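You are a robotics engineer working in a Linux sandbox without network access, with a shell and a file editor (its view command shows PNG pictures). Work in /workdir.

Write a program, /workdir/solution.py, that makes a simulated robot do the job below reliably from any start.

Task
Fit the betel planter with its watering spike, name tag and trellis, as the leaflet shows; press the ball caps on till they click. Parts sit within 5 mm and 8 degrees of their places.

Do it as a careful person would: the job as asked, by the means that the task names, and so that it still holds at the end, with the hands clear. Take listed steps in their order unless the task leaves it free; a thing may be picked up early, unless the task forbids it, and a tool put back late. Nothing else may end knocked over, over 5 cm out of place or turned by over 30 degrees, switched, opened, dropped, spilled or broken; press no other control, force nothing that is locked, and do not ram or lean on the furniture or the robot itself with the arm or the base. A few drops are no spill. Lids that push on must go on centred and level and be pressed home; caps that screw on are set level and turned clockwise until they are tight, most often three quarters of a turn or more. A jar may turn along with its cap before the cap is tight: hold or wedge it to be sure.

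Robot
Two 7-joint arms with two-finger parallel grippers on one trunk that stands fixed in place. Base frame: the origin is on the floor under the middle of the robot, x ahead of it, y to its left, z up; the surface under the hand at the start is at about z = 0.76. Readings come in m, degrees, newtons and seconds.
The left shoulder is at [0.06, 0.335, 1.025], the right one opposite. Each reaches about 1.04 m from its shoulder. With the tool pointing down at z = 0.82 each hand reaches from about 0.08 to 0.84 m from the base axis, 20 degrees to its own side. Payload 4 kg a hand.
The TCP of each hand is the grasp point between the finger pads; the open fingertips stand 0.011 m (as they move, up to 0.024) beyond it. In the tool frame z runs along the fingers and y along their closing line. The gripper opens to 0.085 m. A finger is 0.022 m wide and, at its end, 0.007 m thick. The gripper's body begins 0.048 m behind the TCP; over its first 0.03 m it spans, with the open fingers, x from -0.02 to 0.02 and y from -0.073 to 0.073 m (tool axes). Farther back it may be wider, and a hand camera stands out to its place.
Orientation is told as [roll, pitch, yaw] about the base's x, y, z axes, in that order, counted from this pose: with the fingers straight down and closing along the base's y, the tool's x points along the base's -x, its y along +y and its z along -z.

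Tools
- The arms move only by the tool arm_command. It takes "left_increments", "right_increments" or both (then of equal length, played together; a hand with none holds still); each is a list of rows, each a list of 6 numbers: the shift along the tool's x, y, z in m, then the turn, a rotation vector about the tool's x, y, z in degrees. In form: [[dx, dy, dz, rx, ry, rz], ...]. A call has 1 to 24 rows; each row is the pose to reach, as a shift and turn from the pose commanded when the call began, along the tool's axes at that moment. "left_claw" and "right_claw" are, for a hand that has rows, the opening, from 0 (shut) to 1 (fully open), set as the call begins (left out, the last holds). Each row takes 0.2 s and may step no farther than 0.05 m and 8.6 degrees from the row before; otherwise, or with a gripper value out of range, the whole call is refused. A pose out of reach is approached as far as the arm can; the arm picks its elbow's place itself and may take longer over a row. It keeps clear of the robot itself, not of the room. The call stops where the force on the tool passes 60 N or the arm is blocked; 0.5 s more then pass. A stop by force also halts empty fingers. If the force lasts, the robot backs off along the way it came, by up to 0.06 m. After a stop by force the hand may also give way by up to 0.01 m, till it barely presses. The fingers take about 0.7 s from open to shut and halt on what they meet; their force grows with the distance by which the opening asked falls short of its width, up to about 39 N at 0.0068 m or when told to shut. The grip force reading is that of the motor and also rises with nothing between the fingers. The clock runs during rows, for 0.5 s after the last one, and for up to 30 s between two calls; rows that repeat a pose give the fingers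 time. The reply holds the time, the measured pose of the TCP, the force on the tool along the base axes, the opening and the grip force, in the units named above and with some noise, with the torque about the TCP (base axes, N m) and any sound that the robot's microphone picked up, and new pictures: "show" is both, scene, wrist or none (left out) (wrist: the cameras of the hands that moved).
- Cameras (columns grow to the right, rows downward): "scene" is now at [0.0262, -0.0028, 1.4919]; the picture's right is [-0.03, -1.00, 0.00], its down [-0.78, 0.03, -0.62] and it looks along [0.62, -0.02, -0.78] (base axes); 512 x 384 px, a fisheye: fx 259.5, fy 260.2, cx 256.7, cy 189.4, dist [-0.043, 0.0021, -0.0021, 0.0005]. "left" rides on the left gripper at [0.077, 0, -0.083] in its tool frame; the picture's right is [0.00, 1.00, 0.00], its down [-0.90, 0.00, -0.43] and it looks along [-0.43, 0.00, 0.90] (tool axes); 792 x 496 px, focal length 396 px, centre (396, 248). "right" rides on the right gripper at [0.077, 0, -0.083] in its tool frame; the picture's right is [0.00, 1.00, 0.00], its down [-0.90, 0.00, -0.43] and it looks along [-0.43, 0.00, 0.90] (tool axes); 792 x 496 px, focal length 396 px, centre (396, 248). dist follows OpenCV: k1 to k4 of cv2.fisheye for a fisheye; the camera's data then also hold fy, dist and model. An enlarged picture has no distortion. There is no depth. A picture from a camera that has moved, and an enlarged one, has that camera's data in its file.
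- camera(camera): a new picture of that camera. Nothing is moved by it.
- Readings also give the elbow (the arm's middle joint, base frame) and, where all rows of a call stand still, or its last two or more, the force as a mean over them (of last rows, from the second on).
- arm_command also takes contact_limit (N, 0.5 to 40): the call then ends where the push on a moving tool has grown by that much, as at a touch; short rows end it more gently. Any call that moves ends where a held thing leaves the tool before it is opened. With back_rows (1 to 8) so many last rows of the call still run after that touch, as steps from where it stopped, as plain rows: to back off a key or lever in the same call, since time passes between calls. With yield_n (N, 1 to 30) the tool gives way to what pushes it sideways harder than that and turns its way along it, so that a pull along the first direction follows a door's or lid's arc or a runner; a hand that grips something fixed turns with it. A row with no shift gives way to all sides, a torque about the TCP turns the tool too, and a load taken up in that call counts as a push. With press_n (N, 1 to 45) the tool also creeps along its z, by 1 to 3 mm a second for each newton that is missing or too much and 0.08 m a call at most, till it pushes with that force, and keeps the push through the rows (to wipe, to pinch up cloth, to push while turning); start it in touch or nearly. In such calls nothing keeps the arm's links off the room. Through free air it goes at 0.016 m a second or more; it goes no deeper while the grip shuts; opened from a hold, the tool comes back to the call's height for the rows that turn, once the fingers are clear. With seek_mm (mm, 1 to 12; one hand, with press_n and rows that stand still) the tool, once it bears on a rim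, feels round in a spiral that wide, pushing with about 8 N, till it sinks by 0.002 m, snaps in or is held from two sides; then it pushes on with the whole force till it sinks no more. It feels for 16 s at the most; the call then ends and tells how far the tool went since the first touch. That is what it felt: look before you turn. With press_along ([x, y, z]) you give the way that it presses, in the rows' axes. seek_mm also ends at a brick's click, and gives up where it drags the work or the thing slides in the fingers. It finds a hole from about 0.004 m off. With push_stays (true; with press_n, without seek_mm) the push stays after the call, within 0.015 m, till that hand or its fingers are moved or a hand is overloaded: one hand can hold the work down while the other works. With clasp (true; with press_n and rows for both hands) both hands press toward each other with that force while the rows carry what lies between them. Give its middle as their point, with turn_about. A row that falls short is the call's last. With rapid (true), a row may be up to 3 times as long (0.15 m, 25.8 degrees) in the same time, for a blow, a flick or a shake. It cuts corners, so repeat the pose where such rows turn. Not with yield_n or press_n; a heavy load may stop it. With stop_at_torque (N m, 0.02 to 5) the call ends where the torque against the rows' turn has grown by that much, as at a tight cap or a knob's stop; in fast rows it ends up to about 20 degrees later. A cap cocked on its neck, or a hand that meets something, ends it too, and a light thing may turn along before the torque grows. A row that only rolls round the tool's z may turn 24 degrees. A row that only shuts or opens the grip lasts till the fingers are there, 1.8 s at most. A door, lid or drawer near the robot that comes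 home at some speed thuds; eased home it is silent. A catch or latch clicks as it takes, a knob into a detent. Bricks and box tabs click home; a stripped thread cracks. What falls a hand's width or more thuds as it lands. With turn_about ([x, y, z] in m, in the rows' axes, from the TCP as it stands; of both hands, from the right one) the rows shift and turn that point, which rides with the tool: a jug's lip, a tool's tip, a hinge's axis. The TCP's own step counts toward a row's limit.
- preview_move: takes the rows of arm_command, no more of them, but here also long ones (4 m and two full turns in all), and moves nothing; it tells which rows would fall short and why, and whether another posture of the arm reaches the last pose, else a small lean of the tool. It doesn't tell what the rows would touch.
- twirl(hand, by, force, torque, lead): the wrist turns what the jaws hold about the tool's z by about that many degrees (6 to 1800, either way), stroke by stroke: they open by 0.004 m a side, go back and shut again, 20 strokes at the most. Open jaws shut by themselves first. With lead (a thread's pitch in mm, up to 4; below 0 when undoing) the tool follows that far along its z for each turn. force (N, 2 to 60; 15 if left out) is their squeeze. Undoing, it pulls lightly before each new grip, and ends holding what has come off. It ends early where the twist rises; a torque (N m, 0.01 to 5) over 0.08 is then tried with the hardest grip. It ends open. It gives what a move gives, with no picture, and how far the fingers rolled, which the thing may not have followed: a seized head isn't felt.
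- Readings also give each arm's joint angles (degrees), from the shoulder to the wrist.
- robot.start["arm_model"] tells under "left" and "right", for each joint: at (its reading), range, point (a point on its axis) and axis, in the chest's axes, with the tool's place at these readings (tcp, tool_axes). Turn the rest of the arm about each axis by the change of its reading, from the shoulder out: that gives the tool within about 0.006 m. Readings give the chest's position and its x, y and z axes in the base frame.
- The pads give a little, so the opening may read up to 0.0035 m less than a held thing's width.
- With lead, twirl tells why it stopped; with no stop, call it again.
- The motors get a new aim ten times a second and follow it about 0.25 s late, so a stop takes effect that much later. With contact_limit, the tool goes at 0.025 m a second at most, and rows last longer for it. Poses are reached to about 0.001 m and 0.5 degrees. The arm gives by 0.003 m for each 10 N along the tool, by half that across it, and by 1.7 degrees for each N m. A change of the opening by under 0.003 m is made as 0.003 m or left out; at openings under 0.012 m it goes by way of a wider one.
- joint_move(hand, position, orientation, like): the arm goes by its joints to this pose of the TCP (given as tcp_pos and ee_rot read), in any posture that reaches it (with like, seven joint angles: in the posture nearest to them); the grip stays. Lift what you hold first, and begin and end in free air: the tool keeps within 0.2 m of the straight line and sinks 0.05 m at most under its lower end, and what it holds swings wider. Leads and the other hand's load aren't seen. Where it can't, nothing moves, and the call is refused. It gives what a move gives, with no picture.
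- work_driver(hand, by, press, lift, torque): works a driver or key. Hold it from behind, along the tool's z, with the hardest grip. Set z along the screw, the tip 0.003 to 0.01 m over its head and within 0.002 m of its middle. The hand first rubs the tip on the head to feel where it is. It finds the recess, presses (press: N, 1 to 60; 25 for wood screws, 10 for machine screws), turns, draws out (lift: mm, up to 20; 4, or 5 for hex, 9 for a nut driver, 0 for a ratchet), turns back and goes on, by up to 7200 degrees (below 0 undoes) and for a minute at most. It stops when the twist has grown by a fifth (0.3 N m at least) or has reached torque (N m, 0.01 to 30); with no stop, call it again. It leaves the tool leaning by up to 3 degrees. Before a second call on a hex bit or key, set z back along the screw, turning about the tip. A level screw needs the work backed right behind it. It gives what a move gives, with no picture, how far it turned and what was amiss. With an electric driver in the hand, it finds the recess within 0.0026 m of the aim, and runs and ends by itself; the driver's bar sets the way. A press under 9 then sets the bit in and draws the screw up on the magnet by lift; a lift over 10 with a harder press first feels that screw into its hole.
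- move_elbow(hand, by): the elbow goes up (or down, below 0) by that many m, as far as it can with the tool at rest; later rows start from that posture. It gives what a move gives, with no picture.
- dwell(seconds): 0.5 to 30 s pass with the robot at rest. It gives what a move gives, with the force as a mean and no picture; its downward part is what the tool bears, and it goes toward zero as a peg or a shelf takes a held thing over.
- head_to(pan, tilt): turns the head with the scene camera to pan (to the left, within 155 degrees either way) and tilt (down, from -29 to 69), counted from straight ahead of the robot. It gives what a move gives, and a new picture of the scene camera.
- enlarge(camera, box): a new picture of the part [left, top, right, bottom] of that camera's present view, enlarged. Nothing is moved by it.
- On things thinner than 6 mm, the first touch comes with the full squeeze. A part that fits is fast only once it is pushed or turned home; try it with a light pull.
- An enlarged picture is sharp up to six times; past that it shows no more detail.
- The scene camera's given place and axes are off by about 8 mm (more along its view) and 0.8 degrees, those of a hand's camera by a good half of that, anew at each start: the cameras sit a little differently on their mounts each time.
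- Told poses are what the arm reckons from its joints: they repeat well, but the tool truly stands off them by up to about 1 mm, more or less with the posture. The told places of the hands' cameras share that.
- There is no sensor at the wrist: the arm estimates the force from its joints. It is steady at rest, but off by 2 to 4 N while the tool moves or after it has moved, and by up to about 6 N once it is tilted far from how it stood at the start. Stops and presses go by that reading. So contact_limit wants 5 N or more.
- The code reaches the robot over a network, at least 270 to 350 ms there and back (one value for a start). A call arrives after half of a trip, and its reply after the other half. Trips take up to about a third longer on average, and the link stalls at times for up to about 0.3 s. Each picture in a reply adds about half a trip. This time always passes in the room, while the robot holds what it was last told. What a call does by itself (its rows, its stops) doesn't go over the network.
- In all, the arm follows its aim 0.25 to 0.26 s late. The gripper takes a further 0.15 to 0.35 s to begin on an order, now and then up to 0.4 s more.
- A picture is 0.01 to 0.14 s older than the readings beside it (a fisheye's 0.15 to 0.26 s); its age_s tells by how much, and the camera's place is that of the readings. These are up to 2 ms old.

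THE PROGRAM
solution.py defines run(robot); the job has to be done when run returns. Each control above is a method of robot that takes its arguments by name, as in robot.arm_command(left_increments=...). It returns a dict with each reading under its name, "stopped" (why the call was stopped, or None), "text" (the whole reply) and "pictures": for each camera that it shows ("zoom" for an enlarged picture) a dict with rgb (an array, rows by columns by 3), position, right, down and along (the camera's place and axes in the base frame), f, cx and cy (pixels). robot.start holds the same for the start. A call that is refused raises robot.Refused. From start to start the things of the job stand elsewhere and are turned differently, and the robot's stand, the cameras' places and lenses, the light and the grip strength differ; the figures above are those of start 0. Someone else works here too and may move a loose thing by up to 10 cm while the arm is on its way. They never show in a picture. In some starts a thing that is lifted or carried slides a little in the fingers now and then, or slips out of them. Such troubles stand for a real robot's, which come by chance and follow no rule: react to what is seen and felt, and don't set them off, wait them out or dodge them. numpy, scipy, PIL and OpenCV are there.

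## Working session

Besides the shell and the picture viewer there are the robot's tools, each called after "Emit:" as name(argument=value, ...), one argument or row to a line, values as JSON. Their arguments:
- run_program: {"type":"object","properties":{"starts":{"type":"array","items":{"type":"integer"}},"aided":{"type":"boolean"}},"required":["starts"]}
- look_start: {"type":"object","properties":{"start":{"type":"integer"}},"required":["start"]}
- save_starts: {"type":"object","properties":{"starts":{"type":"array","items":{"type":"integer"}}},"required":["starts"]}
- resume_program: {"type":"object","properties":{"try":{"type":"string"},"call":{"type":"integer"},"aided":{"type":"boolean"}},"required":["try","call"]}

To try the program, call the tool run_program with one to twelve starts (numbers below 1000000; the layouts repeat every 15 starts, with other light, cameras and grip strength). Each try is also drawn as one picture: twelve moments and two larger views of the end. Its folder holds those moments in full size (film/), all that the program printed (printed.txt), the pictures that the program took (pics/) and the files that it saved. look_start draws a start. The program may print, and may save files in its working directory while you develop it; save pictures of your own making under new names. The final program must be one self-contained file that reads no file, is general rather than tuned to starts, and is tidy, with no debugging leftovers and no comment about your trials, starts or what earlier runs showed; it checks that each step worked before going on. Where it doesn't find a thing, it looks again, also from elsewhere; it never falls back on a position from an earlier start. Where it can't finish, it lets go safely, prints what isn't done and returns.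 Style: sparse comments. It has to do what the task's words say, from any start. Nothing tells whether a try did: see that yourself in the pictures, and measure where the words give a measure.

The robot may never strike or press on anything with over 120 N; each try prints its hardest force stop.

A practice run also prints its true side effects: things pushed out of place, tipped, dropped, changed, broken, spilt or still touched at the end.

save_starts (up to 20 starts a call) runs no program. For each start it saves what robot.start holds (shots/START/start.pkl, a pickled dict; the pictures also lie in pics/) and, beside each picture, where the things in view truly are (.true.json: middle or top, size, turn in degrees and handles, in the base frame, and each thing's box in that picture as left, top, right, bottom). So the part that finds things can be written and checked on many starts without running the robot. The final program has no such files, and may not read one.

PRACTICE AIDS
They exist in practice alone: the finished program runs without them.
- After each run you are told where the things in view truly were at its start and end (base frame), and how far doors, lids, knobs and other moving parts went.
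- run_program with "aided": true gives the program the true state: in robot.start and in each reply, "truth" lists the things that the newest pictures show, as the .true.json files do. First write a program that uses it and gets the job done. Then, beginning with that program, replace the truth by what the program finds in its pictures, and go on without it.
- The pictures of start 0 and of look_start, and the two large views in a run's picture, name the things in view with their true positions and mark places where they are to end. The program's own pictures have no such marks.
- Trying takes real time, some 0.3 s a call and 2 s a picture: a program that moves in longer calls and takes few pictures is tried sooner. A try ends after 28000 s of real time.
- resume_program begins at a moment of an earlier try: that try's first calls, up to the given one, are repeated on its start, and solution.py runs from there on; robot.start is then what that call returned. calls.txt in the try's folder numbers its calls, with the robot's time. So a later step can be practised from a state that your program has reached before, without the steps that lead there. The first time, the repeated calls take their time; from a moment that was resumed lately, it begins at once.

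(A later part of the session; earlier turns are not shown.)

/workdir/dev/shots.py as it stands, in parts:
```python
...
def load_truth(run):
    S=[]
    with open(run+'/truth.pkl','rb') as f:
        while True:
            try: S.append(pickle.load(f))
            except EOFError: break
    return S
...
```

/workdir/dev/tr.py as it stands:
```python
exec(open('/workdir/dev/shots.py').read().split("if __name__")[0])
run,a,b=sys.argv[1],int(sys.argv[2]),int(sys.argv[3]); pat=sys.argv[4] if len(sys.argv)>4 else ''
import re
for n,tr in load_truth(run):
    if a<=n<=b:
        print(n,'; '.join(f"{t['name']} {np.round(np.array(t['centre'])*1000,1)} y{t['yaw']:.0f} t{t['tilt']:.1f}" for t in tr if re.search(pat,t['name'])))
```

```bash
cd /workdir; cat dev/sum.sh; grep -nE "FAILED|DROPPED|SLID|heard|INSERT|SEATED|PLAN|LAY|SECURE" runs/022_start14/log.txt | cut -c1-170 | sed -n 1,120p; python dev/slips.py 022_start14 2>&1 | tail -20
```

```text
#!/bin/bash
# compact log: sum.sh RUN [regex]
grep -E "${2:-PLAN|INSERT|SEATED|FAILED|SLID|DROPPED|REFUSED|POSTURE|heard|PRESS|press|LAY|gone}" $1/log.txt | sed -E 's/ +/ /g; s/\[ /[/g; s/np.float64//g' | cut -c1-${3:-130}
24:[ 31    82s] PLAN spike 1.53 right tilt 30.0 at [-6.  0. 66.] tool [ 0.48 -0.14 -0.87]
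38:[ 51   145s] INSERT spike [0 0] high 0.39 [-0.07 -0.16]
39:[ 54   148s] SEATED spike 0.89 1.32 0.41
55:[ 82   217s] PLAN tag 2.02 right tilt 20.0 at [-16.   0.  87.] tool [ 0.25  0.27 -0.93]
60:[ 89   236s] FAILED the tag is not where it was
65:[ 99   262s] PLAN tag 1.67 right tilt 20.0 at [-14.   0.  83.] tool [-0.08  0.32 -0.94]
69:[104   271s] FAILED the tag is not where it was
89:[142   366s] PLAN tag 1.66 right tilt 20.0 at [-14.   0.  83.] tool [ 0.07  0.34 -0.94]
94:[149   383s] FAILED the tag is not where it was
114:[187   479s] PLAN tag 1.67 right tilt 20.0 at [-14.   0.  83.] tool [ 0.06  0.28 -0.96]
119:[194   497s] FAILED the tag is not where it was
124:[204   522s] PLAN tag 1.64 right tilt 20.0 at [-14.   0.  83.] tool [ 0.09  0.31 -0.95]
139:[223   556s] INSERT tag [0. 0.] high 34.83 [ 0.33 -0.35]
141:[226   560s] INSERT tag [ 0.  -0.6] high 34.73 [0.03 0.15]
143:[229   564s] INSERT tag [0.  0.6] high 34.83 [ 0.13 -0.45]
145:[232   569s] INSERT tag [ 0.  -1.2] high 34.93 [0.73 0.25]
147:[235   573s] INSERT tag [0.  1.2] high 34.93 [-1.17  0.15]
149:[238   578s] INSERT tag [0.  1.8] high 34.73 [-1.57 -0.15]
151:[241   582s] INSERT tag [ 0.  -1.8] high 34.63 [ 2.03 -0.05]
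153:[244   587s] INSERT tag [-4.  0.] high 34.73 [-0.77 -4.35]
155:[247   591s] INSERT tag [4. 0.] high 34.93 [0.53 3.55]
157:[250   596s] INSERT tag [-4.  -0.6] high 34.83 [ 0.03 -3.15]
159:[253   600s] INSERT tag [4.  0.6] high 34.73 [-0.77  3.75]
161:[256   604s] INSERT tag [ 4.  -0.6] high 34.73 [1.73 3.45]
163:[259   609s] INSERT tag [-4.   0.6] high 34.73 [-0.87 -3.35]
165:[262   614s] INSERT tag [0.  2.4] high 34.73 [-2.37 -0.25]
166:[265   620s] INSERT tag [ 0.  -2.4] high -1.57 [ 1.83 -0.55]
167:[268   623s] SEATED tag 0.59 0.59 3.04
168:[268   623s] PLAN long cane 0.75 left tilt 0.0 at [  0.   0. 111.] tool [ 0. -0. -1.]
183:[288   658s] INSERT long cane [0 0] high 0.78 [-0.17 -0.2 ]
184:[291   662s] SEATED long cane 0.83 1.58 1.08
185:[291   662s] PLAN long cane 0.59 left tilt 10.0 at [ -2.   0. 111.] tool [ 0.1   0.14 -0.98]
199:[310   696s] INSERT long cane [0 0] high -0.06 [ 0.19 -0.21]
200:[313   699s] SEATED long cane 0.79 0.72 0.57
201:[313   699s] PLAN rung 2.82 right tilt 40.0 at [-8.  0. 21.] tool [ 0.08  0.64 -0.77]
217:[339   747s] INSERT rung [0 0] high -0.64 [-0.1  -0.03]
218:[342   750s] SEATED rung 0.88 1.17 0.8
219:[342   750s] PLAN short cane 0.65 left tilt 10.0 at [-2.  0. 72.] tool [ 0.12  0.12 -0.98]
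234:[362   787s] INSERT short cane [0 0] high 0.14 [ 0.36 -0.07]
235:[365   790s] SEATED short cane 0.75 0.74 0.68
236:[365   790s] PLAN short cane 0.88 left tilt 10.0 at [-2.  0. 72.] tool [ 0.11  0.14 -0.98]
250:[385   822s] INSERT short cane [0 0] high 0.81 [0.18 0.4 ]
251:[388   826s] SEATED short cane 0.73 0.59 0.99
252:[388   826s] PLAN rung 2.95 right tilt 50.0 at [-11.   0.  20.] tool [ 0.09  0.76 -0.64]
268:[414   876s] INSERT rung [0 0] high -0.17 [ 0.   -0.15]
269:[417   880s] SEATED rung 0.87 1.98 0.9
270:[417   880s] PLAN cap 4.29 left tilt -40.0 at [16. -0. 31.] tool [ 0.4  -0.73 -0.56]
282:[439   926s] INSERT cap [0 0] high 1.46 [0.29 0.5 ]
283:[442   929s] SEATED cap 0.77 1.1 1.45
289:[452   950s]    heard: snap
291:[454   954s] PLAN cap 4.05 left tilt 50.0 at [-17.   0.  28.] tool [ 0.39  0.31 -0.87]
303:[474   996s] INSERT cap [0 0] high 11.98 [-0.84 -0.55]
305:[477  1000s] INSERT cap [-2  0] high 12.08 [0.86 2.25]
307:[480  1005s] INSERT cap [2 0] high 11.68 [-0.84 -2.55]
309:[483  1009s] INSERT cap [0 2] high 11.88 [ 2.46 -0.05]
311:[486  1013s] INSERT cap [ 0 -2] high 11.78 [-2.44  0.55]
313:[489  1017s] INSERT cap [-4  0] high 12.18 [0.46 3.95]
314:[492  1020s] INSERT cap [4 0] high 3.58 [-0.54 -3.85]
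315:[495  1024s] SEATED cap 0.74 -0.25 6.76
316:[495  1024s] FAILED the cap does not sit in its place
320:[504  1045s] SEATED cap 0.62 3.17 5.99
339:[541  1136s] FAILED no loose cap is to be seen
353:[569  1206s] FAILED no loose cap is to be seen
367:[597  1277s] FAILED no loose cap is to be seen
381:[625  1347s] FAILED no loose cap is to be seen
396:[653  1417s] FAILED no loose cap is to be seen
410:[681  1487s] FAILED the cap cannot be reached
414:[689  1522s] SEATED cap 0.64 3.72 5.71
420:[698  1545s] PLAN cap 1.35 left tilt 20.0 at [-6.  0. 36.] tool [ 0.36 -0.01 -0.93]
432:[717  1576s] INSERT cap [0 0] high 12.1 [0.08 0.14]
434:[720  1579s] INSERT cap [-2  0] high 12.3 [-1.82 -0.46]
436:[723  1584s] INSERT cap [2 0] high 12.1 [1.68 0.64]
438:[726  1588s] INSERT cap [0 2] high 11.9 [0.78 1.94]
440:[729  1592s] INSERT cap [ 0 -2] high 12.4 [-0.22 -1.76]
442:[732  1596s] INSERT cap [-4  0] high 12.3 [-4.42  0.54]
444:[735  1600s] INSERT cap [4 0] high 11.1 [ 4.18 -0.66]
446:[738  1604s] INSERT cap [-2 -2] high 12.2 [-1.82 -1.76]
448:[741  1608s] INSERT cap [-2  2] high 12.0 [-2.12  2.14]
450:[744  1612s] INSERT cap [ 2 -2] high 11.9 [ 2.18 -1.66]
452:[747  1616s] INSERT cap [2 2] high 11.6 [1.58 1.74]
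454:[750  1620s] INSERT cap [-4 -2] high 12.1 [-3.12 -2.46]
455:[753  1624s] INSERT cap [-4  2] high 1.4 [-4.92  2.94]
456:[754  1626s]    heard: thud
457:[755  1628s]    heard: thud
458:[756  1628s] SEATED cap 0.22 1.06 4.71
459:[756  1628s] FAILED the cap does not sit in its place
463:[765  1649s] SEATED cap 0.1 0.71 2.53
481:[802  1740s] FAILED no loose cap is to be seen
495:[830  1810s] FAILED no loose cap is to be seen
509:[858  1881s] FAILED no loose cap is to be seen
523:[886  1951s] FAILED no loose cap is to be seen
Traceback (most recent call last):
  File "/workdir/dev/slips.py", line 14, in <module>
    T=dict(load_truth(run)); C=load_calls(run); print('==',run)
           ~~~~~~~~~~^^^^^
  File "<string>", line 12, in load_truth
FileNotFoundError: [Errno 2] No such file or directory: '022_start14/truth.pkl'
```

View /workdir/runs/022_start14/film.png

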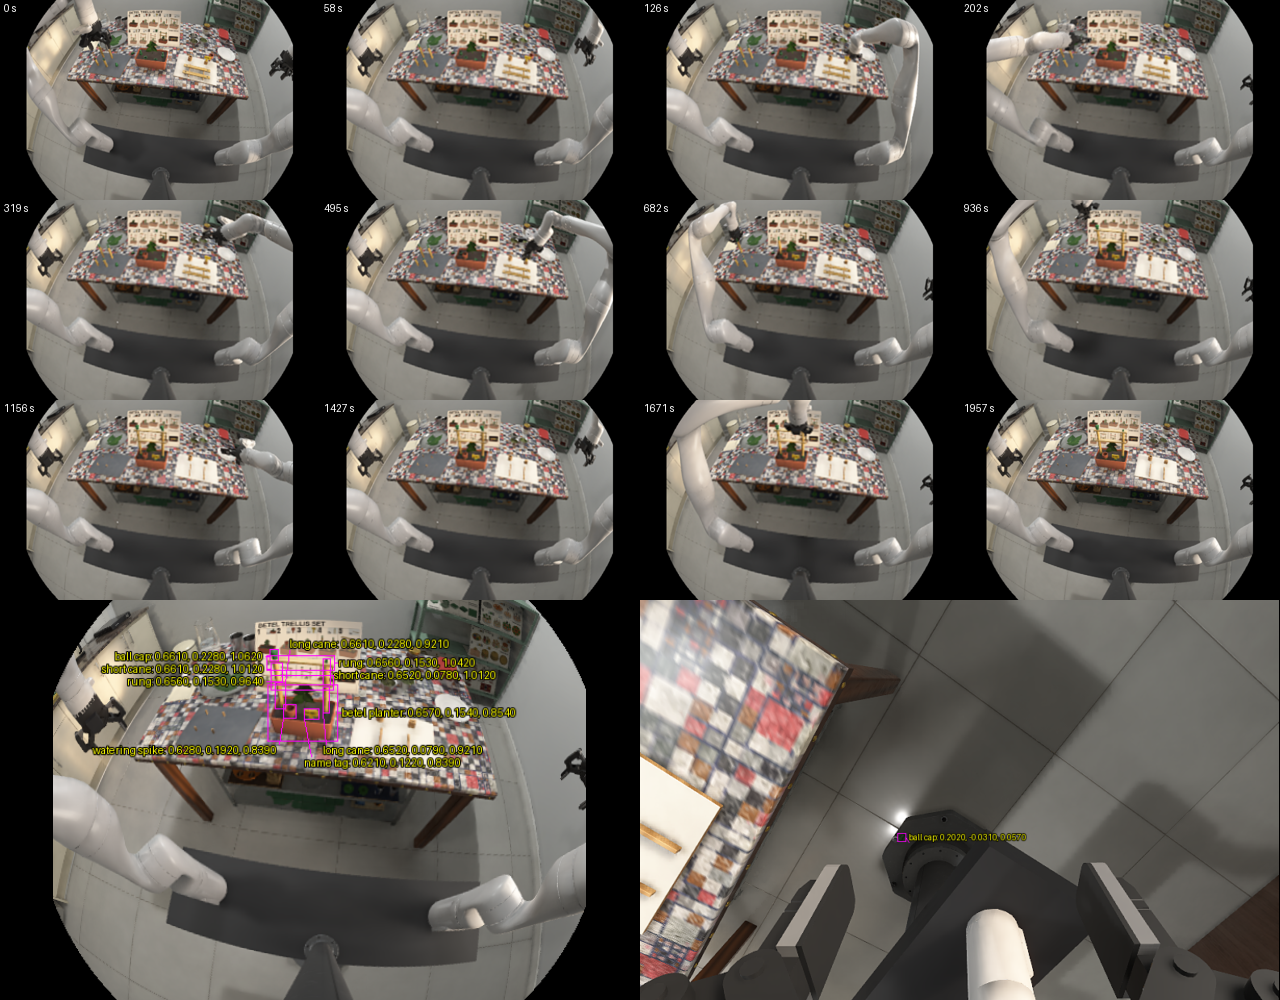

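```bash
cd /workdir && sed -n 1,70p runs/022_start14/log.txt | cut -c1-200; cat dev/shots.py dev/multi.py
```

```text
[  0     0s] travel right 25 1 2 [-61.  -3. -47.  10.   4. -13. 139.] [-58.   1. -13.  95.   1.  78. -10.]
[  2     9s] POSTURE OFF [19. -0. 19.  0. -1.  0.  0.]
[  3    10s] travel left 25 1 3 [  37.  -14.   91.  -14.  -28.  -14. -200.] [-20.  21.  -8.  72.   7.  84. -58.]
[  7    24s] travel left 25 1 1 [-10.  -2. -17.   9.  -1. -28.  64.] [-30.  20. -27.  81.   7.  56.   4.]
[  9    28s] travel left 25 1 1 [-46.  -6. -56.  47. -13. -60.  18.] [-76.  14. -82. 129.  -7.  -5.  23.]
[ 11    33s] travel left 25 1 2 [ 92.  13.  62. -57.  30.  68. -62.] [ 16.  26. -20.  72.  24.  64. -39.]
[ 14    40s] travel left 25 1 2 [-14.   8.   2. -14. -19.  23. 102.] [  2.  35. -18.  58.   6.  87.  63.]
[ 17    48s] travel left 25 1 1 [-59. -33.   7.  37.  -5.  -8. -72.] [-58.   1. -13.  95.   1.  78. -10.]
[ 19    54s] travel right 25 1 1 [ 20.  20. -15. -24.   7.   5. -49.] [-20.  21.  -8.  72.   7.  84. -59.]
[ 21    58s] travel right 25 1 1 [-12.  -1. -21.   9.   1. -28.  62.] [-30.  20. -27.  82.   7.  56.   4.]
[ 23    62s] travel right 25 1 1 [-45.  -6. -55.  47. -14. -60.  19.] [-75.  14. -81. 129.  -7.  -5.  23.]
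[ 25    67s] travel right 25 1 2 [ 91.  12.  61. -57.  29.  68. -60.] [ 16.  26. -20.  72.  24.  64. -39.]
[ 28    74s] travel right 25 1 2 [-14.   9.   1. -14. -18.  23. 101.] [  2.  35. -18.  58.   6.  87.  63.]
[ 31    82s] calibration [ 0.25  3.15  0.92 -0.28  1.27 -0.47 -0.42 -0.67 -2.77 -2.92 -0.84 -3.16  4.87] 0.52 40
[ 31    82s] find planter 0.73 [656.  153.7 818. ] t0 True
[ 31    82s] find rack 0.65 [ 645.5 -165.   782.5] t0 True
[ 31    82s] find rung 0.81 [ 635.5 -163.7  782.4] t0 True 0.73 [ 575.9 -156.4  782.1] t0 True
[ 31    82s] find long cane 0.83 [681.  477.  840.6] t0 True 0.79 [692.  561.  840.2] t0 True
[ 31    82s] find short cane 0.83 [603.2 572.1 815.7] t0 True 0.80 [592.2 488.6 812.7] t0 True
[ 31    82s] find tag 0.50 [ 705.1 -232.9  805. ] t7 False
[ 31    82s] find spike 0.88 [ 737.  -265.2  802.2] t0 True
[ 31    82s] find cap 0.78 [601.3 406.6 779. ] t80 True 0.71 [733.4 319.  772.5] t96 True
[ 31    82s] leaflet [0.84 0.2  0.76] [ 0.84  0.06 -0.54]
[ 31    82s] PLAN spike 1.53 right tilt 30.0 at [-6.  0. 66.] tool [ 0.48 -0.14 -0.87]
[ 32   109s] sights [10. 34. -0.] [-10. -34.   0.]
[ 32   109s] travel right 25 1 2 [  14.    2.   16.   29.   26.  -51. -121.] [ 16.  36.  -3.  87.  33.  35. -58.]
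[ 37   119s] before taking 0.9 [-0.15 -0.41  0.64]
[ 39   122s] before taking 0.92 [-0.13 -0.43  0.44]
[ 41   128s] gap 35.6 36.0
[ 42   130s] place [ 0.49  0.1  -0.87] shy -1.0
[ 42   130s] sights [-46.  26.  -0.] [-32. -42.   0.]
[ 42   130s] travel right 25 2 2 [ 41.  11.  -5. -29.   2.  23.  -7.] [ 52.  52.  -7.  55.  32.  54. -58.]
[ 47   137s] measure planter 0.9 [ 0.53 -1.07 -0.38] [-0.21  0.09 -0.05]
[ 49   140s] in hand 0.86 [-0.46  0.64  0.07] [ 0.01 -0.04  0.11]
[ 49   140s] in hand 0.87 [-0.45  0.62  0.29] [-0.01 -0.1   0.05]
[ 49   140s] in hand 0.84 [2.46 0.63 0.  ] [-0.  -2.6  0. ]
[ 49   140s] in hand 0.87 [-0.63  0.55  0.25] [-0.06  0.08  0.07]
[ 51   145s] INSERT spike [0 0] high 0.39 [-0.07 -0.16]
[ 54   148s] SEATED spike 0.89 1.32 0.41
[ 55   150s] travel right 25 2 2 [-69. -29.  -3.  12. -24.  35.  -2.] [-20.  21.  -8.  72.   7.  84. -59.]
[ 58   157s] travel right 25 1 1 [-11.  -1. -19.   9.   0. -28.  62.] [-30.  20. -27.  81.   7.  56.   4.]
[ 60   162s] travel right 25 1 1 [-45.  -6. -55.  47. -13. -60.  19.] [-75.  14. -82. 129.  -7.  -5.  23.]
[ 62   167s] travel right 25 1 2 [ 92.  12.  62. -57.  27.  68. -59.] [ 16.  26. -20.  72.  24.  64. -39.]
[ 65   174s] travel right 25 1 2 [-15.   9.   0. -14. -18.  23. 102.] [  2.  35. -18.  58.   6.  87.  63.]
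[ 68   182s] gone? tag 0.49
[ 68   182s] find tag 0.52 [ 702.4 -231.9  802.2] t0 True
[ 68   182s] travel right 25 1 1 [-59. -33.   7.  37.  -5.  -8. -72.] [-58.   1. -13.  95.   1.  78. -10.]
[ 70   189s] travel left 25 1 1 [ 33.  20.  -1. -23.   6.   6. -49.] [-20.  21.  -8.  72.   7.  84. -58.]
[ 72   193s] travel left 25 1 1 [-10.  -2. -18.  10.  -1. -29.  63.] [-30.  20. -27.  81.   7.  56.   4.]
[ 74   198s] travel left 25 1 1 [-47.  -6. -57.  47. -13. -60.  18.] [-76.  14. -82. 129.  -7.  -5.  23.]
[ 76   202s] travel left 25 1 2 [ 92.  12.  62. -57.  30.  68. -61.] [ 16.  26. -20.  72.  24.  64. -39.]
[ 79   209s] travel left 25 1 2 [-14.   8.   2. -14. -18.  23. 102.] [  2.  35. -18.  58.   6.  87.  63.]
[ 82   217s] gone? tag 0.52
[ 82   217s] find tag 0.52 [ 709.9 -237.9  806.5] t14 False
[ 82   217s] PLAN tag 2.02 right tilt 20.0 at [-16.   0.  87.] tool [ 0.25  0.27 -0.93]
[ 82   217s] travel left 25 1 1 [-59. -33.   7.  38.  -6.  -9. -72.] [-58.   1. -13.  95.   1.  78. -10.]
[ 84   226s] sights [-34.   4.  -8.] [34. -4.  8.]
[ 84   226s] travel right 25 1 2 [ 32.  34. -21. -10.  -1. -32.  95.] [-20.  36. -27.  86.  -1.  46.  85.]
[ 89   236s] before taking 0.8 [-2.07  4.73 -6.71]
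[ 89   236s] FAILED the tag is not where it was
[ 90   239s] travel right 25 1 3 [  26.  -20.   -1.   27.   54.   -3. -170.] [  9.  23. -28.  95.  57.  54. -87.]
[ 94   250s] travel right 25 1 2 [ -8.  27.   8. -65. -42.  37.  81.] [  4.  49. -16.  30.  14.  89.  -5.]
[ 97   258s] travel right 25 1 1 [-54. -19. -41.  65. -14. -54.  47.] [-50.  30. -57.  96.  -1.  35.  42.]
[ 99   262s] find tag 0.64 [ 574.6 -132.9  796.2] t9 False
[ 99   262s] PLAN tag 1.67 right tilt 20.0 at [-14.   0.  83.] tool [-0.08  0.32 -0.94]
[100   266s] sights [-34.   7.   5.] [34. -7. -5.]
[100   266s] travel right 25 1 1 [ 32.  12.  13. -15.  10.  30.  14.] [-17.  41. -42.  81.   8.  65.  57.]
[104   271s] before taking 0.26 [ 1.97 -0.35 -0.2 ]
[104   271s] FAILED the tag is not where it was
[105   273s] travel right 25 1 3 [  34.  -38.    6.   45.   45.  -18. -155.] [ 20.  12. -34. 110.  55.  54. -95.]
import sys,os; sys.path.insert(0,'/workdir/dev')
exec(open('/workdir/dev/load.py').read())
def load_shots(run):
    S=[]
    with open(run+'/shots.pkl','rb') as f:
        while True:
            try: S.append(pickle.load(f))
            except EOFError: break
    return S
def load_truth(run):
    S=[]
    with open(run+'/truth.pkl','rb') as f:
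        while True:
            try: S.append(pickle.load(f))
            except EOFError: break
    return S
def view_of(run,s):
    hand,n=s['pic']; fs=[f for f in sorted(glob.glob(f'{run}/pics/*_{hand}.png'),key=lambda f:int(os.path.basename(f).split('_')[0])) if not os.path.basename(f).startswith('000_')]
    rgb=np.array(Image.open(fs[n-1]).convert('RGB'))
    c=Camera.__new__(Camera); c.on_hand,c.mount,c.white=s['on_hand'],s['mount'],s['white']
    c.lens=dict(rgb=rgb,f=s['f'],cx=s['middle'][0]+.5,cy=s['middle'][1]+.5)
    v=View(c,s['hand'],0.02); v.fingers=s['fingers']; v.held=[Thing(*t) for t in s['held']]
    return v,[Thing(*t) for t in s['things']],[Thing(*t) for t in s['others']]
if __name__=='__main__':
    run,a,b=sys.argv[1],int(sys.argv[2]),int(sys.argv[3]); names=sys.argv[4].split(',') if len(sys.argv)>4 else None
    rad=float(sys.argv[5]) if len(sys.argv)>5 else None
    ims=[]
    for s in load_shots(run):
        if a<=s['call']<=b and (s['name'] in names if names and names!=['all'] else s['name']!='look'):
            v,things,others=view_of(run,s)
            if s['name']=='look': im=draw(v,others,others,0.66)
            else: im=draw(v,things,things+others,box=(things[0].centre,rad or min(things[0].shape.radius*1.3+0.012,0.12),396))
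            cv2.putText(im,f"{s['call']} {s['name']}",(4,14),0,0.5,(255,255,255),1); ims.append(im)
    pack(ims,'/tmp/s.png')
# multi.py radius run:call:name ...  -> /tmp/s.png
exec(open('/workdir/dev/shots.py').read().split("if __name__")[0])
rad=float(sys.argv[1]); ims=[]; cache={}
for spec in sys.argv[2:]:
    run,calls,name=spec.split(':'); run='/workdir/runs/'+run.replace('_','_start')
    S=cache.setdefault(run,load_shots(run))
    for c in calls.split(','):
        for s in S:
            if s['call']==int(c) and s['name']==name:
                v,things,others=view_of(run,s)
                im=draw(v,others,others,0.66) if name=='look' else draw(v,things,things+others,box=(things[0].centre,rad,316))
                cv2.putText(im,f"{spec.split(':')[0]} {c} {name}",(4,14),0,0.5,(255,255,0),1); ims.append(im)
pack(ims,'/tmp/s.png')
```

```bash
cd /workdir && sed -n 120,140p runs/022_start14/log.txt | cut -c1-200; sed -n 286,322p runs/022_start14/log.txt | cut -c1-200;  sed -n 408,434p runs/022_start14/log.txt | cut -c1-200; python dev/slips.py runs/022_start14
```

```text
[195   499s] travel right 25 1 3 [  27.  -29.    1.   39.   49.  -14. -161.] [ 19.  18. -31. 102.  57.  54. -91.]
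[199   511s] travel right 25 1 2 [-11.  22.   6. -53. -40.  27.  81.] [ 10.  40. -22.  49.  16.  81.  -9.]
[202   518s] travel right 25 1 1 [-64.  -5. -57.  55.   5. -47.  32.] [-55.  35. -78. 104.  21.  34.  23.]
[204   522s] find tag 0.61 [ 704.4 -233.7  804.1] t4 False
[204   522s] PLAN tag 1.64 right tilt 20.0 at [-14.   0.  83.] tool [ 0.09  0.31 -0.95]
[205   526s] sights [-35.   4.  -2.] [35. -4.  2.]
[205   526s] travel right 25 1 1 [ 31.  13.  37. -36.  -7.  32.  51.] [-23.  47. -41.  68.  12.  65.  75.]
[209   532s] before taking 0.42 [ 0.84  1.37 -2.82]
[211   534s] before taking 0.47 [ 1.49  1.3  -2.17]
[213   540s] gap 5.2 4.0
[214   542s] place [ 0.    0.35 -0.94] shy -1.0
[214   542s] sights [-35.   2.   1.] [ 29. -82.  -1.]
[214   542s] travel right 25 2 2 [ 37.  -1.   4.  -9.  -1.   3. -35.] [ 19.  53. -35.  54.  13.  66.  43.]
[219   549s] measure planter 0.88 [-0.04  1.25  0.35] [-0.17  0.05 -0.02]
[221   551s] in hand 0.84 [-0.06  1.25  0.01] [0.21 0.01 0.23]
[221   551s] in hand 0.85 [-0.35  1.39 -3.61] [0.32 0.24 0.13]
[221   551s] in hand 0.79 [ 3.19  1.47 -4.03] [ 0.36 -2.59  0.16]
[221   551s] in hand 0.85 [-2.84  1.82 -3.21] [0.65 2.37 0.04]
[223   556s] stopped stopped in row 8 (right hand): the force on the tool changed [ 0.33 -0.35 35.83] [-1.4, -1.1, 0.5]
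[223   556s] INSERT tag [0. 0.] high 34.83 [ 0.33 -0.35]
[226   560s] stopped stopped in row 6 (right hand): the force on the tool changed [-0.57  0.19 35.73] [-0.6, -0.8, 0.3]
[443   932s] travel left 25 1 2 [  27.   25.   31.  -63.  -27.   54. -112.] [ -6.  41. -28.  33.  12.  95.  28.]
[448   942s] press aim 0.92 [-0.82 -1.    1.26]
[451   948s] press 10 [ 0.1  -0.52 -1.2 ] [ 0.05 -0.69  0.23] [0.0, -1.3, 9.8] None
[452   950s]    heard: snap
[452   950s] press 16 [-0.3  -0.42 -2.4 ] [ 0.   -1.05  0.19] [0.9, -1.3, 15.8] None
[454   954s] PLAN cap 4.05 left tilt 50.0 at [-17.   0.  28.] tool [ 0.39  0.31 -0.87]
[455   958s] sights [ 22. -28.  -0.] [-22.  28.   0.]
[455   958s] travel left 25 2 2 [ 43.  -6.  65.  70.  -1. -70.  99.] [ 37.  32.  36. 113.  10.  20. 124.]
[460   968s] before taking 0.75 [-1.    2.87  0.06]
[462   970s] before taking 0.75 [-0.94  3.08 -0.03]
[464   976s] gap 22.8 22.6
[465   978s] place [-0.04 -0.77 -0.64] shy 1.5
[465   978s] sights [37. 38. -0.] [-33.  42.   0.]
[465   978s] travel left 25 2 2 [-37.  27. -91. -80. -11.  79. -54.] [-17.  61. -65.  33.   5.  90.  75.]
[470   990s] measure short cane 0.78 [-0.94  0.85 -1.07] [-0.48  1.03 -0.02]
[472   992s] in hand 0.56 [-0.23  0.99  0.08] [-0.06 -0.    0.03]
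[474   996s] stopped stopped in row 6 (left hand): the force on the tool changed  [-0.84 -0.55 10.48] [-3.1, -3.1, 1.6]
[474   996s] INSERT cap [0 0] high 11.98 [-0.84 -0.55]
[477  1000s] stopped stopped in row 4 (left hand): the force on the tool changed  [ 0.74  0.26 10.58] [-2.1, -4.3, 1.6]
[477  1000s] INSERT cap [-2  0] high 12.08 [0.86 2.25]
[480  1005s] stopped stopped in row 4 (left hand): the force on the tool changed  [-0.73 -0.55 10.18] [-2.7, -4.3, 2.4]
[480  1005s] INSERT cap [2 0] high 11.68 [-0.84 -2.55]
[483  1009s] stopped stopped in row 4 (left hand): the force on the tool changed  [ 0.46  0.07 10.38] [-3.0, -3.9, 2.2]
[483  1009s] INSERT cap [0 2] high 11.88 [ 2.46 -0.05]
[486  1013s] stopped stopped in row 4 (left hand): the force on the tool changed  [-0.45  0.44 10.28] [-1.8, -4.5, 1.8]
[486  1013s] INSERT cap [ 0 -2] high 11.78 [-2.44  0.55]
[489  1017s] stopped stopped in row 4 (left hand): the force on the tool changed  [ 0.22 -0.04 10.68] [-2.5, -5.0, 2.1]
[489  1017s] INSERT cap [-4  0] high 12.18 [0.46 3.95]
[492  1020s] INSERT cap [4 0] high 3.58 [-0.54 -3.85]
[495  1024s] SEATED cap 0.74 -0.25 6.76
[495  1024s] FAILED the cap does not sit in its place
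[496  1026s] travel left 25 2 2 [-51.  -4. -42.  65.  27. -64. -51.] [ -73.   52. -105.  112.   27.   19.   25.]
[499  1031s] travel left 25 1 1 [ 68. -45.  70. -32. -16.  33. -34.] [ -6.   7. -35.  80.  10.  52.  -9.]
[501  1036s] travel left 25 1 2 [  52.    6.   13.   28.   72.   19. -106.] [  46.   13.  -23.  108.   82.   72. -116.]
[504  1045s] SEATED cap 0.62 3.17 5.99
[504  1045s] travel left 25 1 3 [-79.  13. -28.  -9. -91. -39. 163.] [-35.  26. -54.  99.  -8.  33.  47.]
[508  1057s] travel left 25 2 2 [ 41.  -4.  25. -29.  24.  30. -59.] [  5.  23. -29.  70.  17.  64. -13.]
[678  1479s] travel left 25 2 2 [-14.  10.  -3. -29. -16.  37. 101.] [  3.  36. -21.  43.   8. 101.  62.]
[681  1487s] find cap 0.44 [674.2  74.  850.3] t96 True
[681  1487s] FAILED the cap cannot be reached
[681  1487s] travel left 25 2 2 [-76.  16. -83.  70.  19. -82. -37.] [ -73.   52. -105.  112.   27.   19.   25.]
[684  1509s] travel left 25 1 1 [ 67. -45.  70. -31. -16.  33. -35.] [ -6.   7. -35.  80.  10.  52.  -9.]
[686  1514s] travel left 25 1 2 [  52.    6.   12.   28.   72.   20. -106.] [  46.   13.  -23.  108.   82.   72. -116.]
[689  1522s] SEATED cap 0.64 3.72 5.71
[689  1522s] travel left 25 1 2 [-49.   3.  -6.  -2. -67. -51. 107.] [ -6.  15. -32. 106.  16.  22.  -9.]
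[692  1531s] travel left 25 2 2 [ 24.  36.  14. -81.   0.  70.   3.] [ 19.  52. -17.  25.  15.  92.  -6.]
[695  1538s] travel left 25 2 2 [  5. -27. -12.  67.  42. -36. -82.] [ 24.  25. -28.  93.  57.  56. -87.]
[698  1545s] gone? cap 0.06
[698  1545s] gone? cap 0.5
[698  1545s] PLAN cap 1.35 left tilt 20.0 at [-6.  0. 36.] tool [ 0.36 -0.01 -0.93]
[699  1548s] sights [-7. 34. -3.] [  7. -34.   3.]
[699  1548s] travel left 25 2 2 [-10.   1.   8. -37. -38.  27.  43.] [ 16.  25. -17.  55.  17.  82. -42.]
[704  1555s] before taking 0.76 [ 0.77 -0.36 -0.38]
[706  1558s] before taking 0.8 [ 0.61 -0.45 -0.02]
[708  1563s] gap 22.8 22.6
[709  1565s] place [ 0.34 -0.02 -0.94] shy 1.5
[709  1565s] sights [ 2. 35. -0.] [ -2. -35.   0.]
[709  1565s] travel left 25 1 1 [-4. -1. -4.  7.  5. -4. 15.] [ 13.  32. -20.  57.  19.  75. -27.]
[713  1569s] measure short cane 0.77 [-0.32 -0.94  0.19] [ 0.04 -0.04  0.  ]
[715  1572s] in hand 0.71 [-0.03  0.54 -0.05] [ 0.28 -0.01 -0.  ]
[717  1576s] stopped stopped in row 6 (left hand): the force on the tool changed  [ 0.08  0.14 10.6 ] [1.9, -1.1, -0.5]
[717  1576s] INSERT cap [0 0] high 12.1 [0.08 0.14]
[720  1579s] stopped stopped in row 4 (left hand): the force on the tool changed  [ 0.18 -0.58 10.8 ] [1.7, -0.5, 0.0]
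[720  1579s] INSERT cap [-2  0] high 12.3 [-1.82 -0.46]
== runs/022_start14
214 right name tag arm_c  moved [ 0.1  2.1 -0.4] down before [-0.33 -0.09  0.94] after [-0.32 -0.11  0.94] tilt 1 6
```

```bash
cd /workdir && python dev/multi.py 0.07 022_14:89,104,209,211:take 022_14:221:held 022_14:268:seated; cp /tmp/s.png /tmp/a.png; python dev/multi.py 0.035 022_14:460,462:take 022_14:470:target 022_14:472,715:held 022_14:495,504:seated 022_14:713:target; python dev/tr.py runs/022_start14 200 224 tag | cut -c1-200; python dev/tr.py runs/022_start14 455 505 "cap" | cut -c1-200
```

```text
200 name tag [ 703. -232.  807.] y-97 t0.0
201 name tag [ 703. -232.  807.] y-97 t0.0
202 name tag [ 703. -232.  807.] y-97 t0.0
203 name tag [ 703. -232.  807.] y-97 t0.0
204 name tag [ 703. -232.  807.] y-97 t0.0
205 name tag [ 703. -232.  807.] y-97 t0.0
206 name tag [ 703. -232.  807.] y-97 t0.0
207 name tag [ 703. -232.  807.] y-97 t0.0
208 name tag [ 703. -232.  807.] y-97 t0.0
209 name tag [ 703. -232.  807.] y-97 t0.0
210 name tag [ 703. -232.  807.] y-97 t0.0
211 name tag [ 703. -232.  807.] y-97 t0.0
212 name tag [ 703. -232.  807.] y-97 t0.0
213 name tag [ 703. -232.  807.] y-93 t1.0
214 name tag [ 706. -233.  863.] y-92 t6.0
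215 name tag [585. 107. 952.] y-94 t2.0
216 name tag [584. 123. 904.] y-94 t2.0
217 name tag [584. 123. 904.] y-94 t2.0
218 name tag [649.  39. 903.] y-94 t2.0
219 name tag [649.  39. 903.] y-94 t2.0
220 name tag [619. 123. 898.] y-94 t2.0
221 name tag [620. 123. 898.] y-94 t2.0
222 name tag [618. 122. 898.] y-94 t2.0
223 name tag [619. 123. 880.] y-94 t2.0
224 name tag [618. 123. 890.] y-94 t2.0
455 ball cap [ 661.  228. 1062.] y-156 t0.0; ball cap [601. 408. 780.] y158 t96.0
456 ball cap [ 661.  228. 1062.] y-156 t0.0; ball cap [601. 408. 780.] y158 t96.0
457 ball cap [ 661.  228. 1062.] y-156 t0.0; ball cap [601. 408. 780.] y158 t96.0
458 ball cap [ 661.  228. 1062.] y-156 t0.0; ball cap [601. 408. 780.] y158 t96.0
459 ball cap [ 661.  228. 1062.] y-156 t0.0; ball cap [601. 408. 780.] y158 t96.0
460 ball cap [ 661.  228. 1062.] y-156 t0.0; ball cap [601. 408. 780.] y158 t96.0
461 ball cap [ 661.  228. 1062.] y-156 t0.0; ball cap [601. 408. 780.] y158 t96.0
462 ball cap [ 661.  228. 1062.] y-156 t0.0; ball cap [601. 408. 780.] y158 t96.0
463 ball cap [ 661.  228. 1062.] y-156 t0.0; ball cap [601. 408. 780.] y158 t96.0
464 ball cap [ 661.  228. 1062.] y-156 t0.0; ball cap [600. 409. 780.] y164 t96.0
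465 ball cap [ 661.  228. 1062.] y-156 t0.0; ball cap [600. 409. 834.] y164 t96.0
466 ball cap [ 661.  228. 1062.] y-156 t0.0; ball cap [ 481.  106. 1073.] y92 t49.0
467 ball cap [ 661.  228. 1062.] y-156 t0.0; ball cap [ 689.  117. 1092.] y94 t16.0
468 ball cap [ 661.  228. 1062.] y-156 t0.0; ball cap [ 689.  117. 1092.] y94 t16.0
469 ball cap [ 661.  228. 1062.] y-156 t0.0; ball cap [ 619.  120. 1092.] y94 t16.0
470 ball cap [ 661.  228. 1062.] y-156 t0.0; ball cap [ 619.  120. 1092.] y94 t16.0
471 ball cap [ 661.  228. 1062.] y-156 t0.0; ball cap [ 652.   80. 1085.] y94 t16.0
472 ball cap [ 661.  228. 1062.] y-156 t0.0; ball cap [ 651.   80. 1085.] y94 t16.0
473 ball cap [ 661.  228. 1062.] y-156 t0.0; ball cap [ 653.   80. 1085.] y94 t16.0
474 ball cap [ 661.  228. 1062.] y-156 t0.0; ball cap [ 652.   80. 1074.] y94 t16.0
475 ball cap [ 661.  228. 1062.] y-156 t0.0; ball cap [ 652.   80. 1078.] y94 t16.0
476 ball cap [ 661.  228. 1062.] y-156 t0.0; ball cap [ 654.   83. 1078.] y94 t16.0
477 ball cap [ 662.  228. 1062.] y-156 t0.0; ball cap [ 654.   83. 1074.] y94 t16.0
478 ball cap [ 661.  228. 1062.] y-156 t0.0; ball cap [ 653.   84. 1079.] y94 t16.0
479 ball cap [ 661.  228. 1062.] y-156 t0.0; ball cap [ 653.   78. 1079.] y94 t16.0
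480 ball cap [ 661.  228. 1062.] y-156 t0.0; ball cap [ 652.   78. 1074.] y94 t16.0
481 ball cap [ 661.  228. 1062.] y-156 t0.0; ball cap [ 652.   78. 1078.] y94 t16.0
482 ball cap [ 661.  228. 1062.] y-156 t0.0; ball cap [ 655.   81. 1078.] y94 t16.0
483 ball cap [ 662.  228. 1062.] y-156 t0.0; ball cap [ 655.   80. 1074.] y94 t16.0
484 ball cap [ 661.  228. 1062.] y-156 t0.0; ball cap [ 655.   81. 1079.] y94 t16.0
485 ball cap [ 661.  228. 1062.] y-156 t0.0; ball cap [ 651.   81. 1079.] y94 t17.0
486 ball cap [ 661.  228. 1062.] y-156 t0.0; ball cap [ 651.   81. 1074.] y94 t16.0
487 ball cap [ 661.  228. 1062.] y-156 t0.0; ball cap [ 651.   81. 1079.] y94 t16.0
488 ball cap [ 661.  228. 1062.] y-156 t0.0; ball cap [ 653.   85. 1079.] y94 t16.0
489 ball cap [ 662.  228. 1062.] y-156 t0.0; ball cap [ 653.   85. 1074.] y94 t16.0
490 ball cap [ 661.  228. 1062.] y-156 t0.0; ball cap [ 654.   85. 1079.] y94 t16.0
491 ball cap [ 661.  228. 1062.] y-156 t0.0; ball cap [ 653.   77. 1078.] y94 t16.0
492 ball cap [ 662.  228. 1062.] y-156 t0.0; ball cap [ 652.   77. 1066.] y94 t16.0
493 ball cap [ 661.  229. 1062.] y-156 t0.0; ball cap [ 655.   85. 1065.] y80 t24.0
494 ball cap [ 661.  228. 1062.] y-156 t0.0; ball cap [ 655.   85. 1065.] y80 t24.0
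495 ball cap [ 661.  228. 1062.] y-156 t0.0; ball cap [ 655.   85. 1065.] y80 t24.0
496 ball cap [ 661.  228. 1062.] y-156 t0.0; ball cap [ 655.   85. 1065.] y80 t24.0
497 ball cap [ 661.  228. 1062.] y-156 t0.0; ball cap [ 655.   85. 1065.] y80 t24.0
498 ball cap [ 661.  228. 1062.] y-156 t0.0; ball cap [ 655.   85. 1065.] y80 t24.0
499 ball cap [ 661.  228. 1062.] y-156 t0.0; ball cap [ 655.   85. 1065.] y80 t24.0
500 ball cap [ 661.  228. 1062.] y-156 t0.0; ball cap [ 655.   85. 1065.] y80 t24.0
501 ball cap [ 661.  228. 1062.] y-156 t0.0; ball cap [ 655.   85. 1065.] y80 t24.0
502 ball cap [ 661.  228. 1062.] y-156 t0.0; ball cap [ 655.   85. 1065.] y80 t24.0
503 ball cap [ 661.  228. 1062.] y-156 t0.0; ball cap [ 655.   85. 1065.] y80 t24.0
504 ball cap [ 661.  228. 1062.] y-156 t0.0; ball cap [ 655.   85. 1065.] y80 t24.0
505 ball cap [ 661.  228. 1062.] y-156 t0.0; ball cap [ 655.   85. 1065.] y80 t24.0
```

View /tmp/a.png

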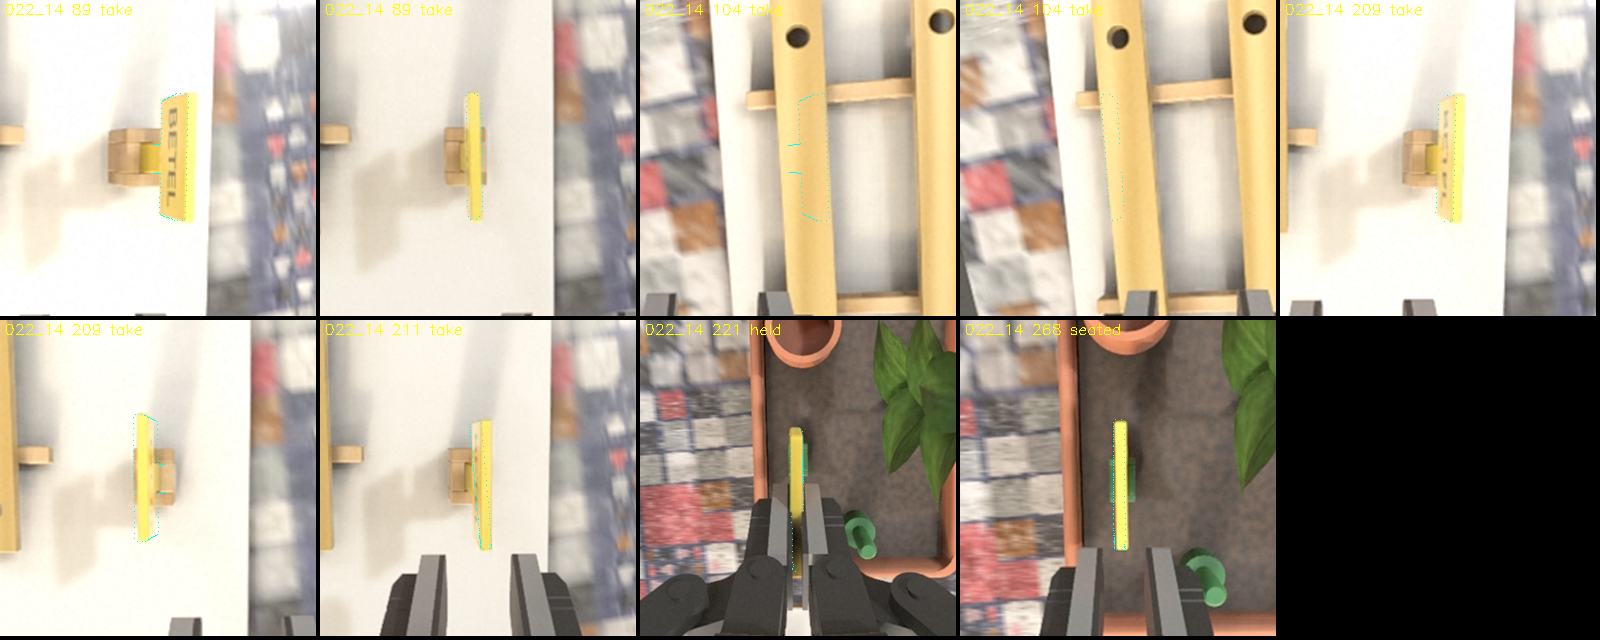

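View /tmp/s.png

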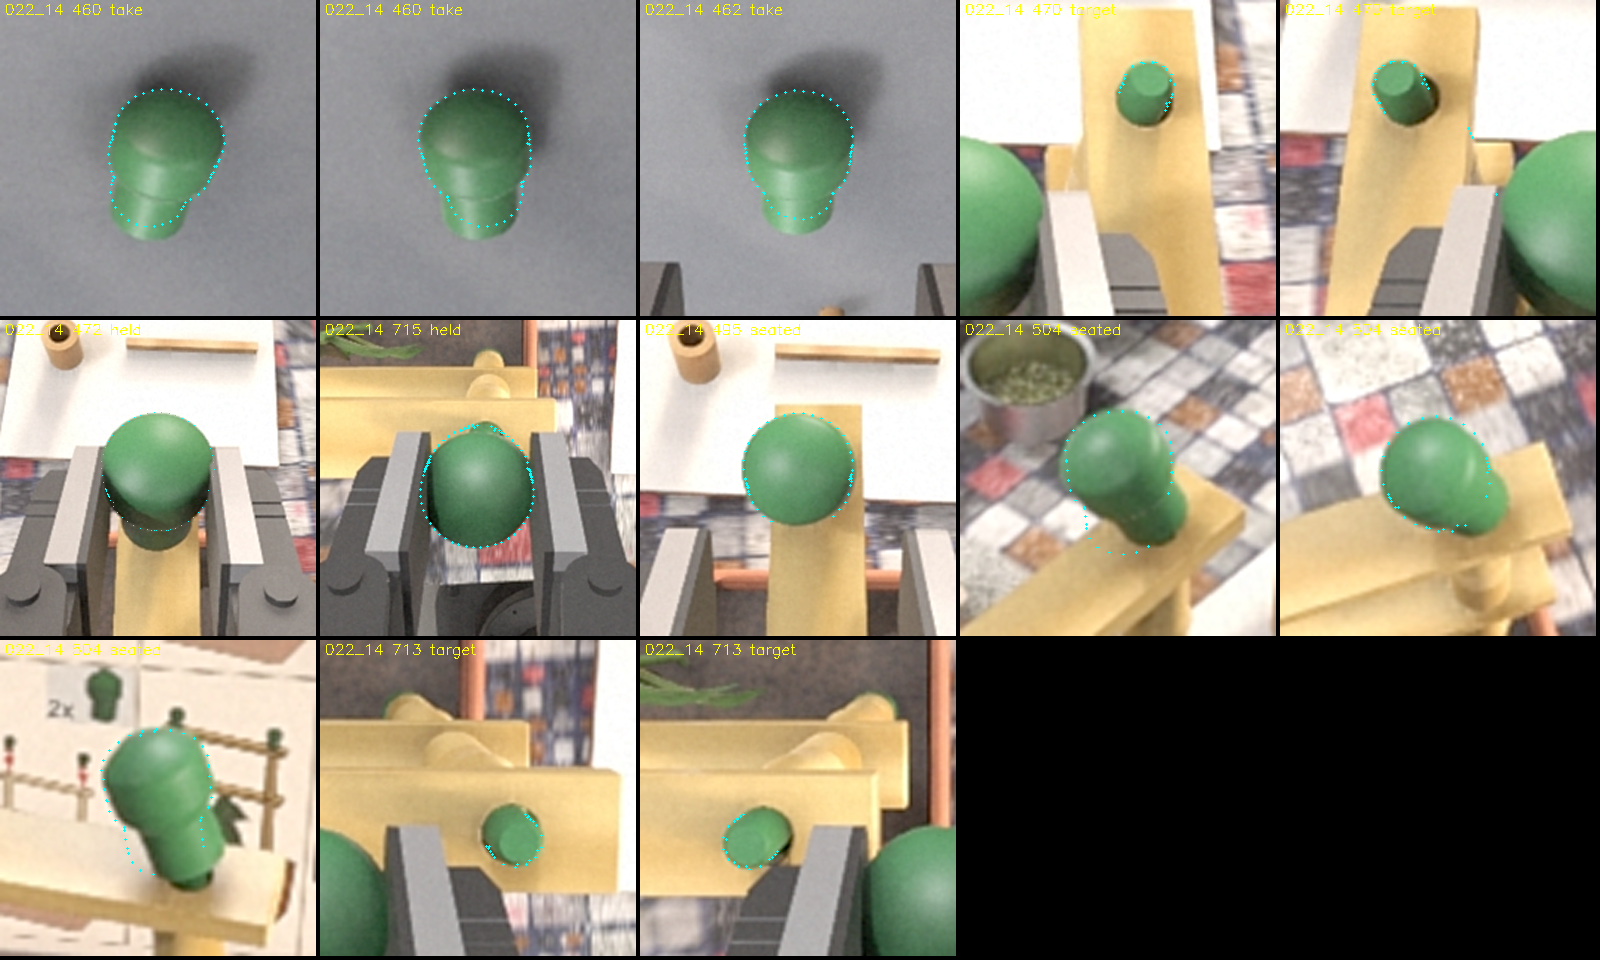

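```bash
cd /workdir && cat dev/load.py; cat dev/held.py | head -50; python - <<'E'
exec(open('/workdir/dev/shots.py').read().split("if __name__")[0])
T=load_truth('runs/022_start14'); print([t for t in T[460][1] if 'cap' in t['name']])
E
```

```text
import glob,pickle,time,sys
import numpy as np
from PIL import Image
np.set_printoptions(precision=2,suppress=True,linewidth=170)
def log(*a): pass
exec(compile(''.join(open(f).read() for f in sorted(glob.glob('/workdir/src/[a-y]_*.py'))),'src','exec'))
def pose_of(r,h): return frame(r[h+'_tcp_pos'],Rotation.from_euler('xyz',r[h+'_ee_rot'],degrees=True).as_matrix()@FINGERS_DOWN)
def pack(ims,out,W=1600):
    x=y=hm=0; pos=[]
    for i in ims:
        if x+i.shape[1]>W: x=0;y+=hm;hm=0
        pos.append((x,y)); x+=i.shape[1]+4; hm=max(hm,i.shape[0]+4)
    M=np.zeros((y+hm,W,3),'u1')
    for i,(x,y) in zip(ims,pos): M[y:y+i.shape[0],x:x+i.shape[1]]=i[:,:W-x]
    Image.fromarray(M).save(out)
def survey(path):
    log=pickle.load(open(path,'rb')); cams={h:Camera(log[0]['pictures'][h],pose_of(log[0],h)) for h in('left','right')}
    views=[View(cams[h],told_pose(r['pictures'][h])@inv(cams[h].on_hand),r[h+'_finger_gap'],r['pictures'][h]) for r in log for h in cams if h in r['pictures']]
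    truth={}
    for r in log:
        for t in r['truth']: truth[(t['name'],tuple(t['centre']))]=t
    return cams,views,list(truth.values())
NAMES={'betel planter':'planter','long cane':'long cane','short cane':'short cane','rung':'rung','watering spike':'spike','name tag':'tag','ball cap':'cap','rung board':'rack'}
def true_things(truth):
    out=[]
    for t in truth:
        k=NAMES.get(t['name'])
        if not k: continue
        R=turn(UP*t['yaw']*DEG)@turn(EY*t['tilt']*DEG); c=np.array(t['centre'])
        if k in('planter','rack'): T=frame([c[0],c[1],t['foot_top_z'][0]],R)
        else: T=frame(c-R@SHAPES[k].centre,R)
        out.append(Thing(k,T)); out[-1].tilt=t['tilt']
        if k=='planter': out.append(Thing('plant',T)); out[-1].tilt=0
    return out
def dataset(pat='runs/014_start*/log.pkl'):
    M=pickle.load(open('/workdir/dev/mounts.pkl','rb'))
    for f in sorted(glob.glob(pat)):
        cams,views,truth=survey(f)
        for h in cams: cams[h].mount=M[f][h]
        for c in cams.values(): c.white=white_balance([v for v in views if v.camera is c])
        yield f,cams,views,true_things(truth)

def draw(view,things,others=None,scale=1,box=None):
    im=view.rgb; o=np.zeros(2)
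    if box is not None:
        c=view.project(box[0][None])[0]; r=int(box[1]*view.f/norm(box[0]-view.eye)); o=np.round(c-r).astype(int)
        im=cv2.warpAffine(im,np.float32([[1,0,-o[0]],[0,1,-o[1]]]),(2*r,2*r)); scale=box[2]/(2*r)
    im=cv2.resize(im,None,fx=scale,fy=scale,interpolation=cv2.INTER_CUBIC)
    im=(255*(im/255.)**0.75).astype('u1')
    for t in things:
        P,a,c=view.outline(t,[x for x in (things if others is None else others) if x is not t])
        for u in (view.project(P)-o+0.5)*scale-0.5:
            cv2.circle(im,(int(round(u[0])),int(round(u[1]))),1 if scale>1.5 else 0,(0,255,255) if t.kind!='rack' else (255,0,255),-1)
    return im
# truth of the held part in the hand's frame for every in-hand picture; prints only where it moved or the estimate is off
exec(open('/workdir/dev/shots.py').read().split("if __name__")[0])
NAME={'cap':'ball cap','tag':'tag','spike':'spike','rung':'rung','long cane':'long cane','short cane':'short cane'}
def truth_at(T,call):
    best=None
    for n,tr in T:
        if n==call: best=tr
    return best
if __name__=='__main__':
  for run in sys.argv[1:]:
    T=load_truth(run); last=None; print('==',run)
    for s in load_shots(run):
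        if s['name']=='take': last=None
        if s['name']!='held': continue
        tr=truth_at(T,s['call'])
        if not tr: continue
        kind,pose=s['things'][0]; th=Thing(kind,pose)
        c=[t for t in tr if kind.split()[-1] in t['name'] and 'holder' not in t['name'] and 'board' not in t['name']]
        if not c: continue
        t=min(c,key=lambda t:norm(np.array(t['centre'])-th.centre))
        inhand=apply(inv(s['hand']),np.array(t['centre']))/MM
        err=(th.centre-t['centre'])@s['hand'][:3,:3]/MM
        tilt=np.arccos(pose[2,2].clip(-1,1))/DEG
        moved=0 if last is None else norm(inhand-last)
        if moved>1.8 or norm(err)>2.5 or abs(tilt-t['tilt'])>2.5:
            print(s['call'],kind,'moved',(inhand-last).round(1) if last is not None else '-','est err',err.round(1),'tilt est %.1f true %.0f'%(tilt,t['tilt']))
        last=inhand
[{'name': 'ball cap', 'centre': [0.661, 0.228, 1.062], 'size': [0.023, 0.023, 0.031], 'yaw': -156.0, 'tilt': 0, 'foot_top_z': [1.046, 1.077]}, {'name': 'ball cap', 'centre': [0.601, 0.408, 0.78], 'size': [0.023, 0.023, 0.031], 'yaw': 158.0, 'tilt': 96, 'foot_top_z': [0.765, 0.794]}]
```

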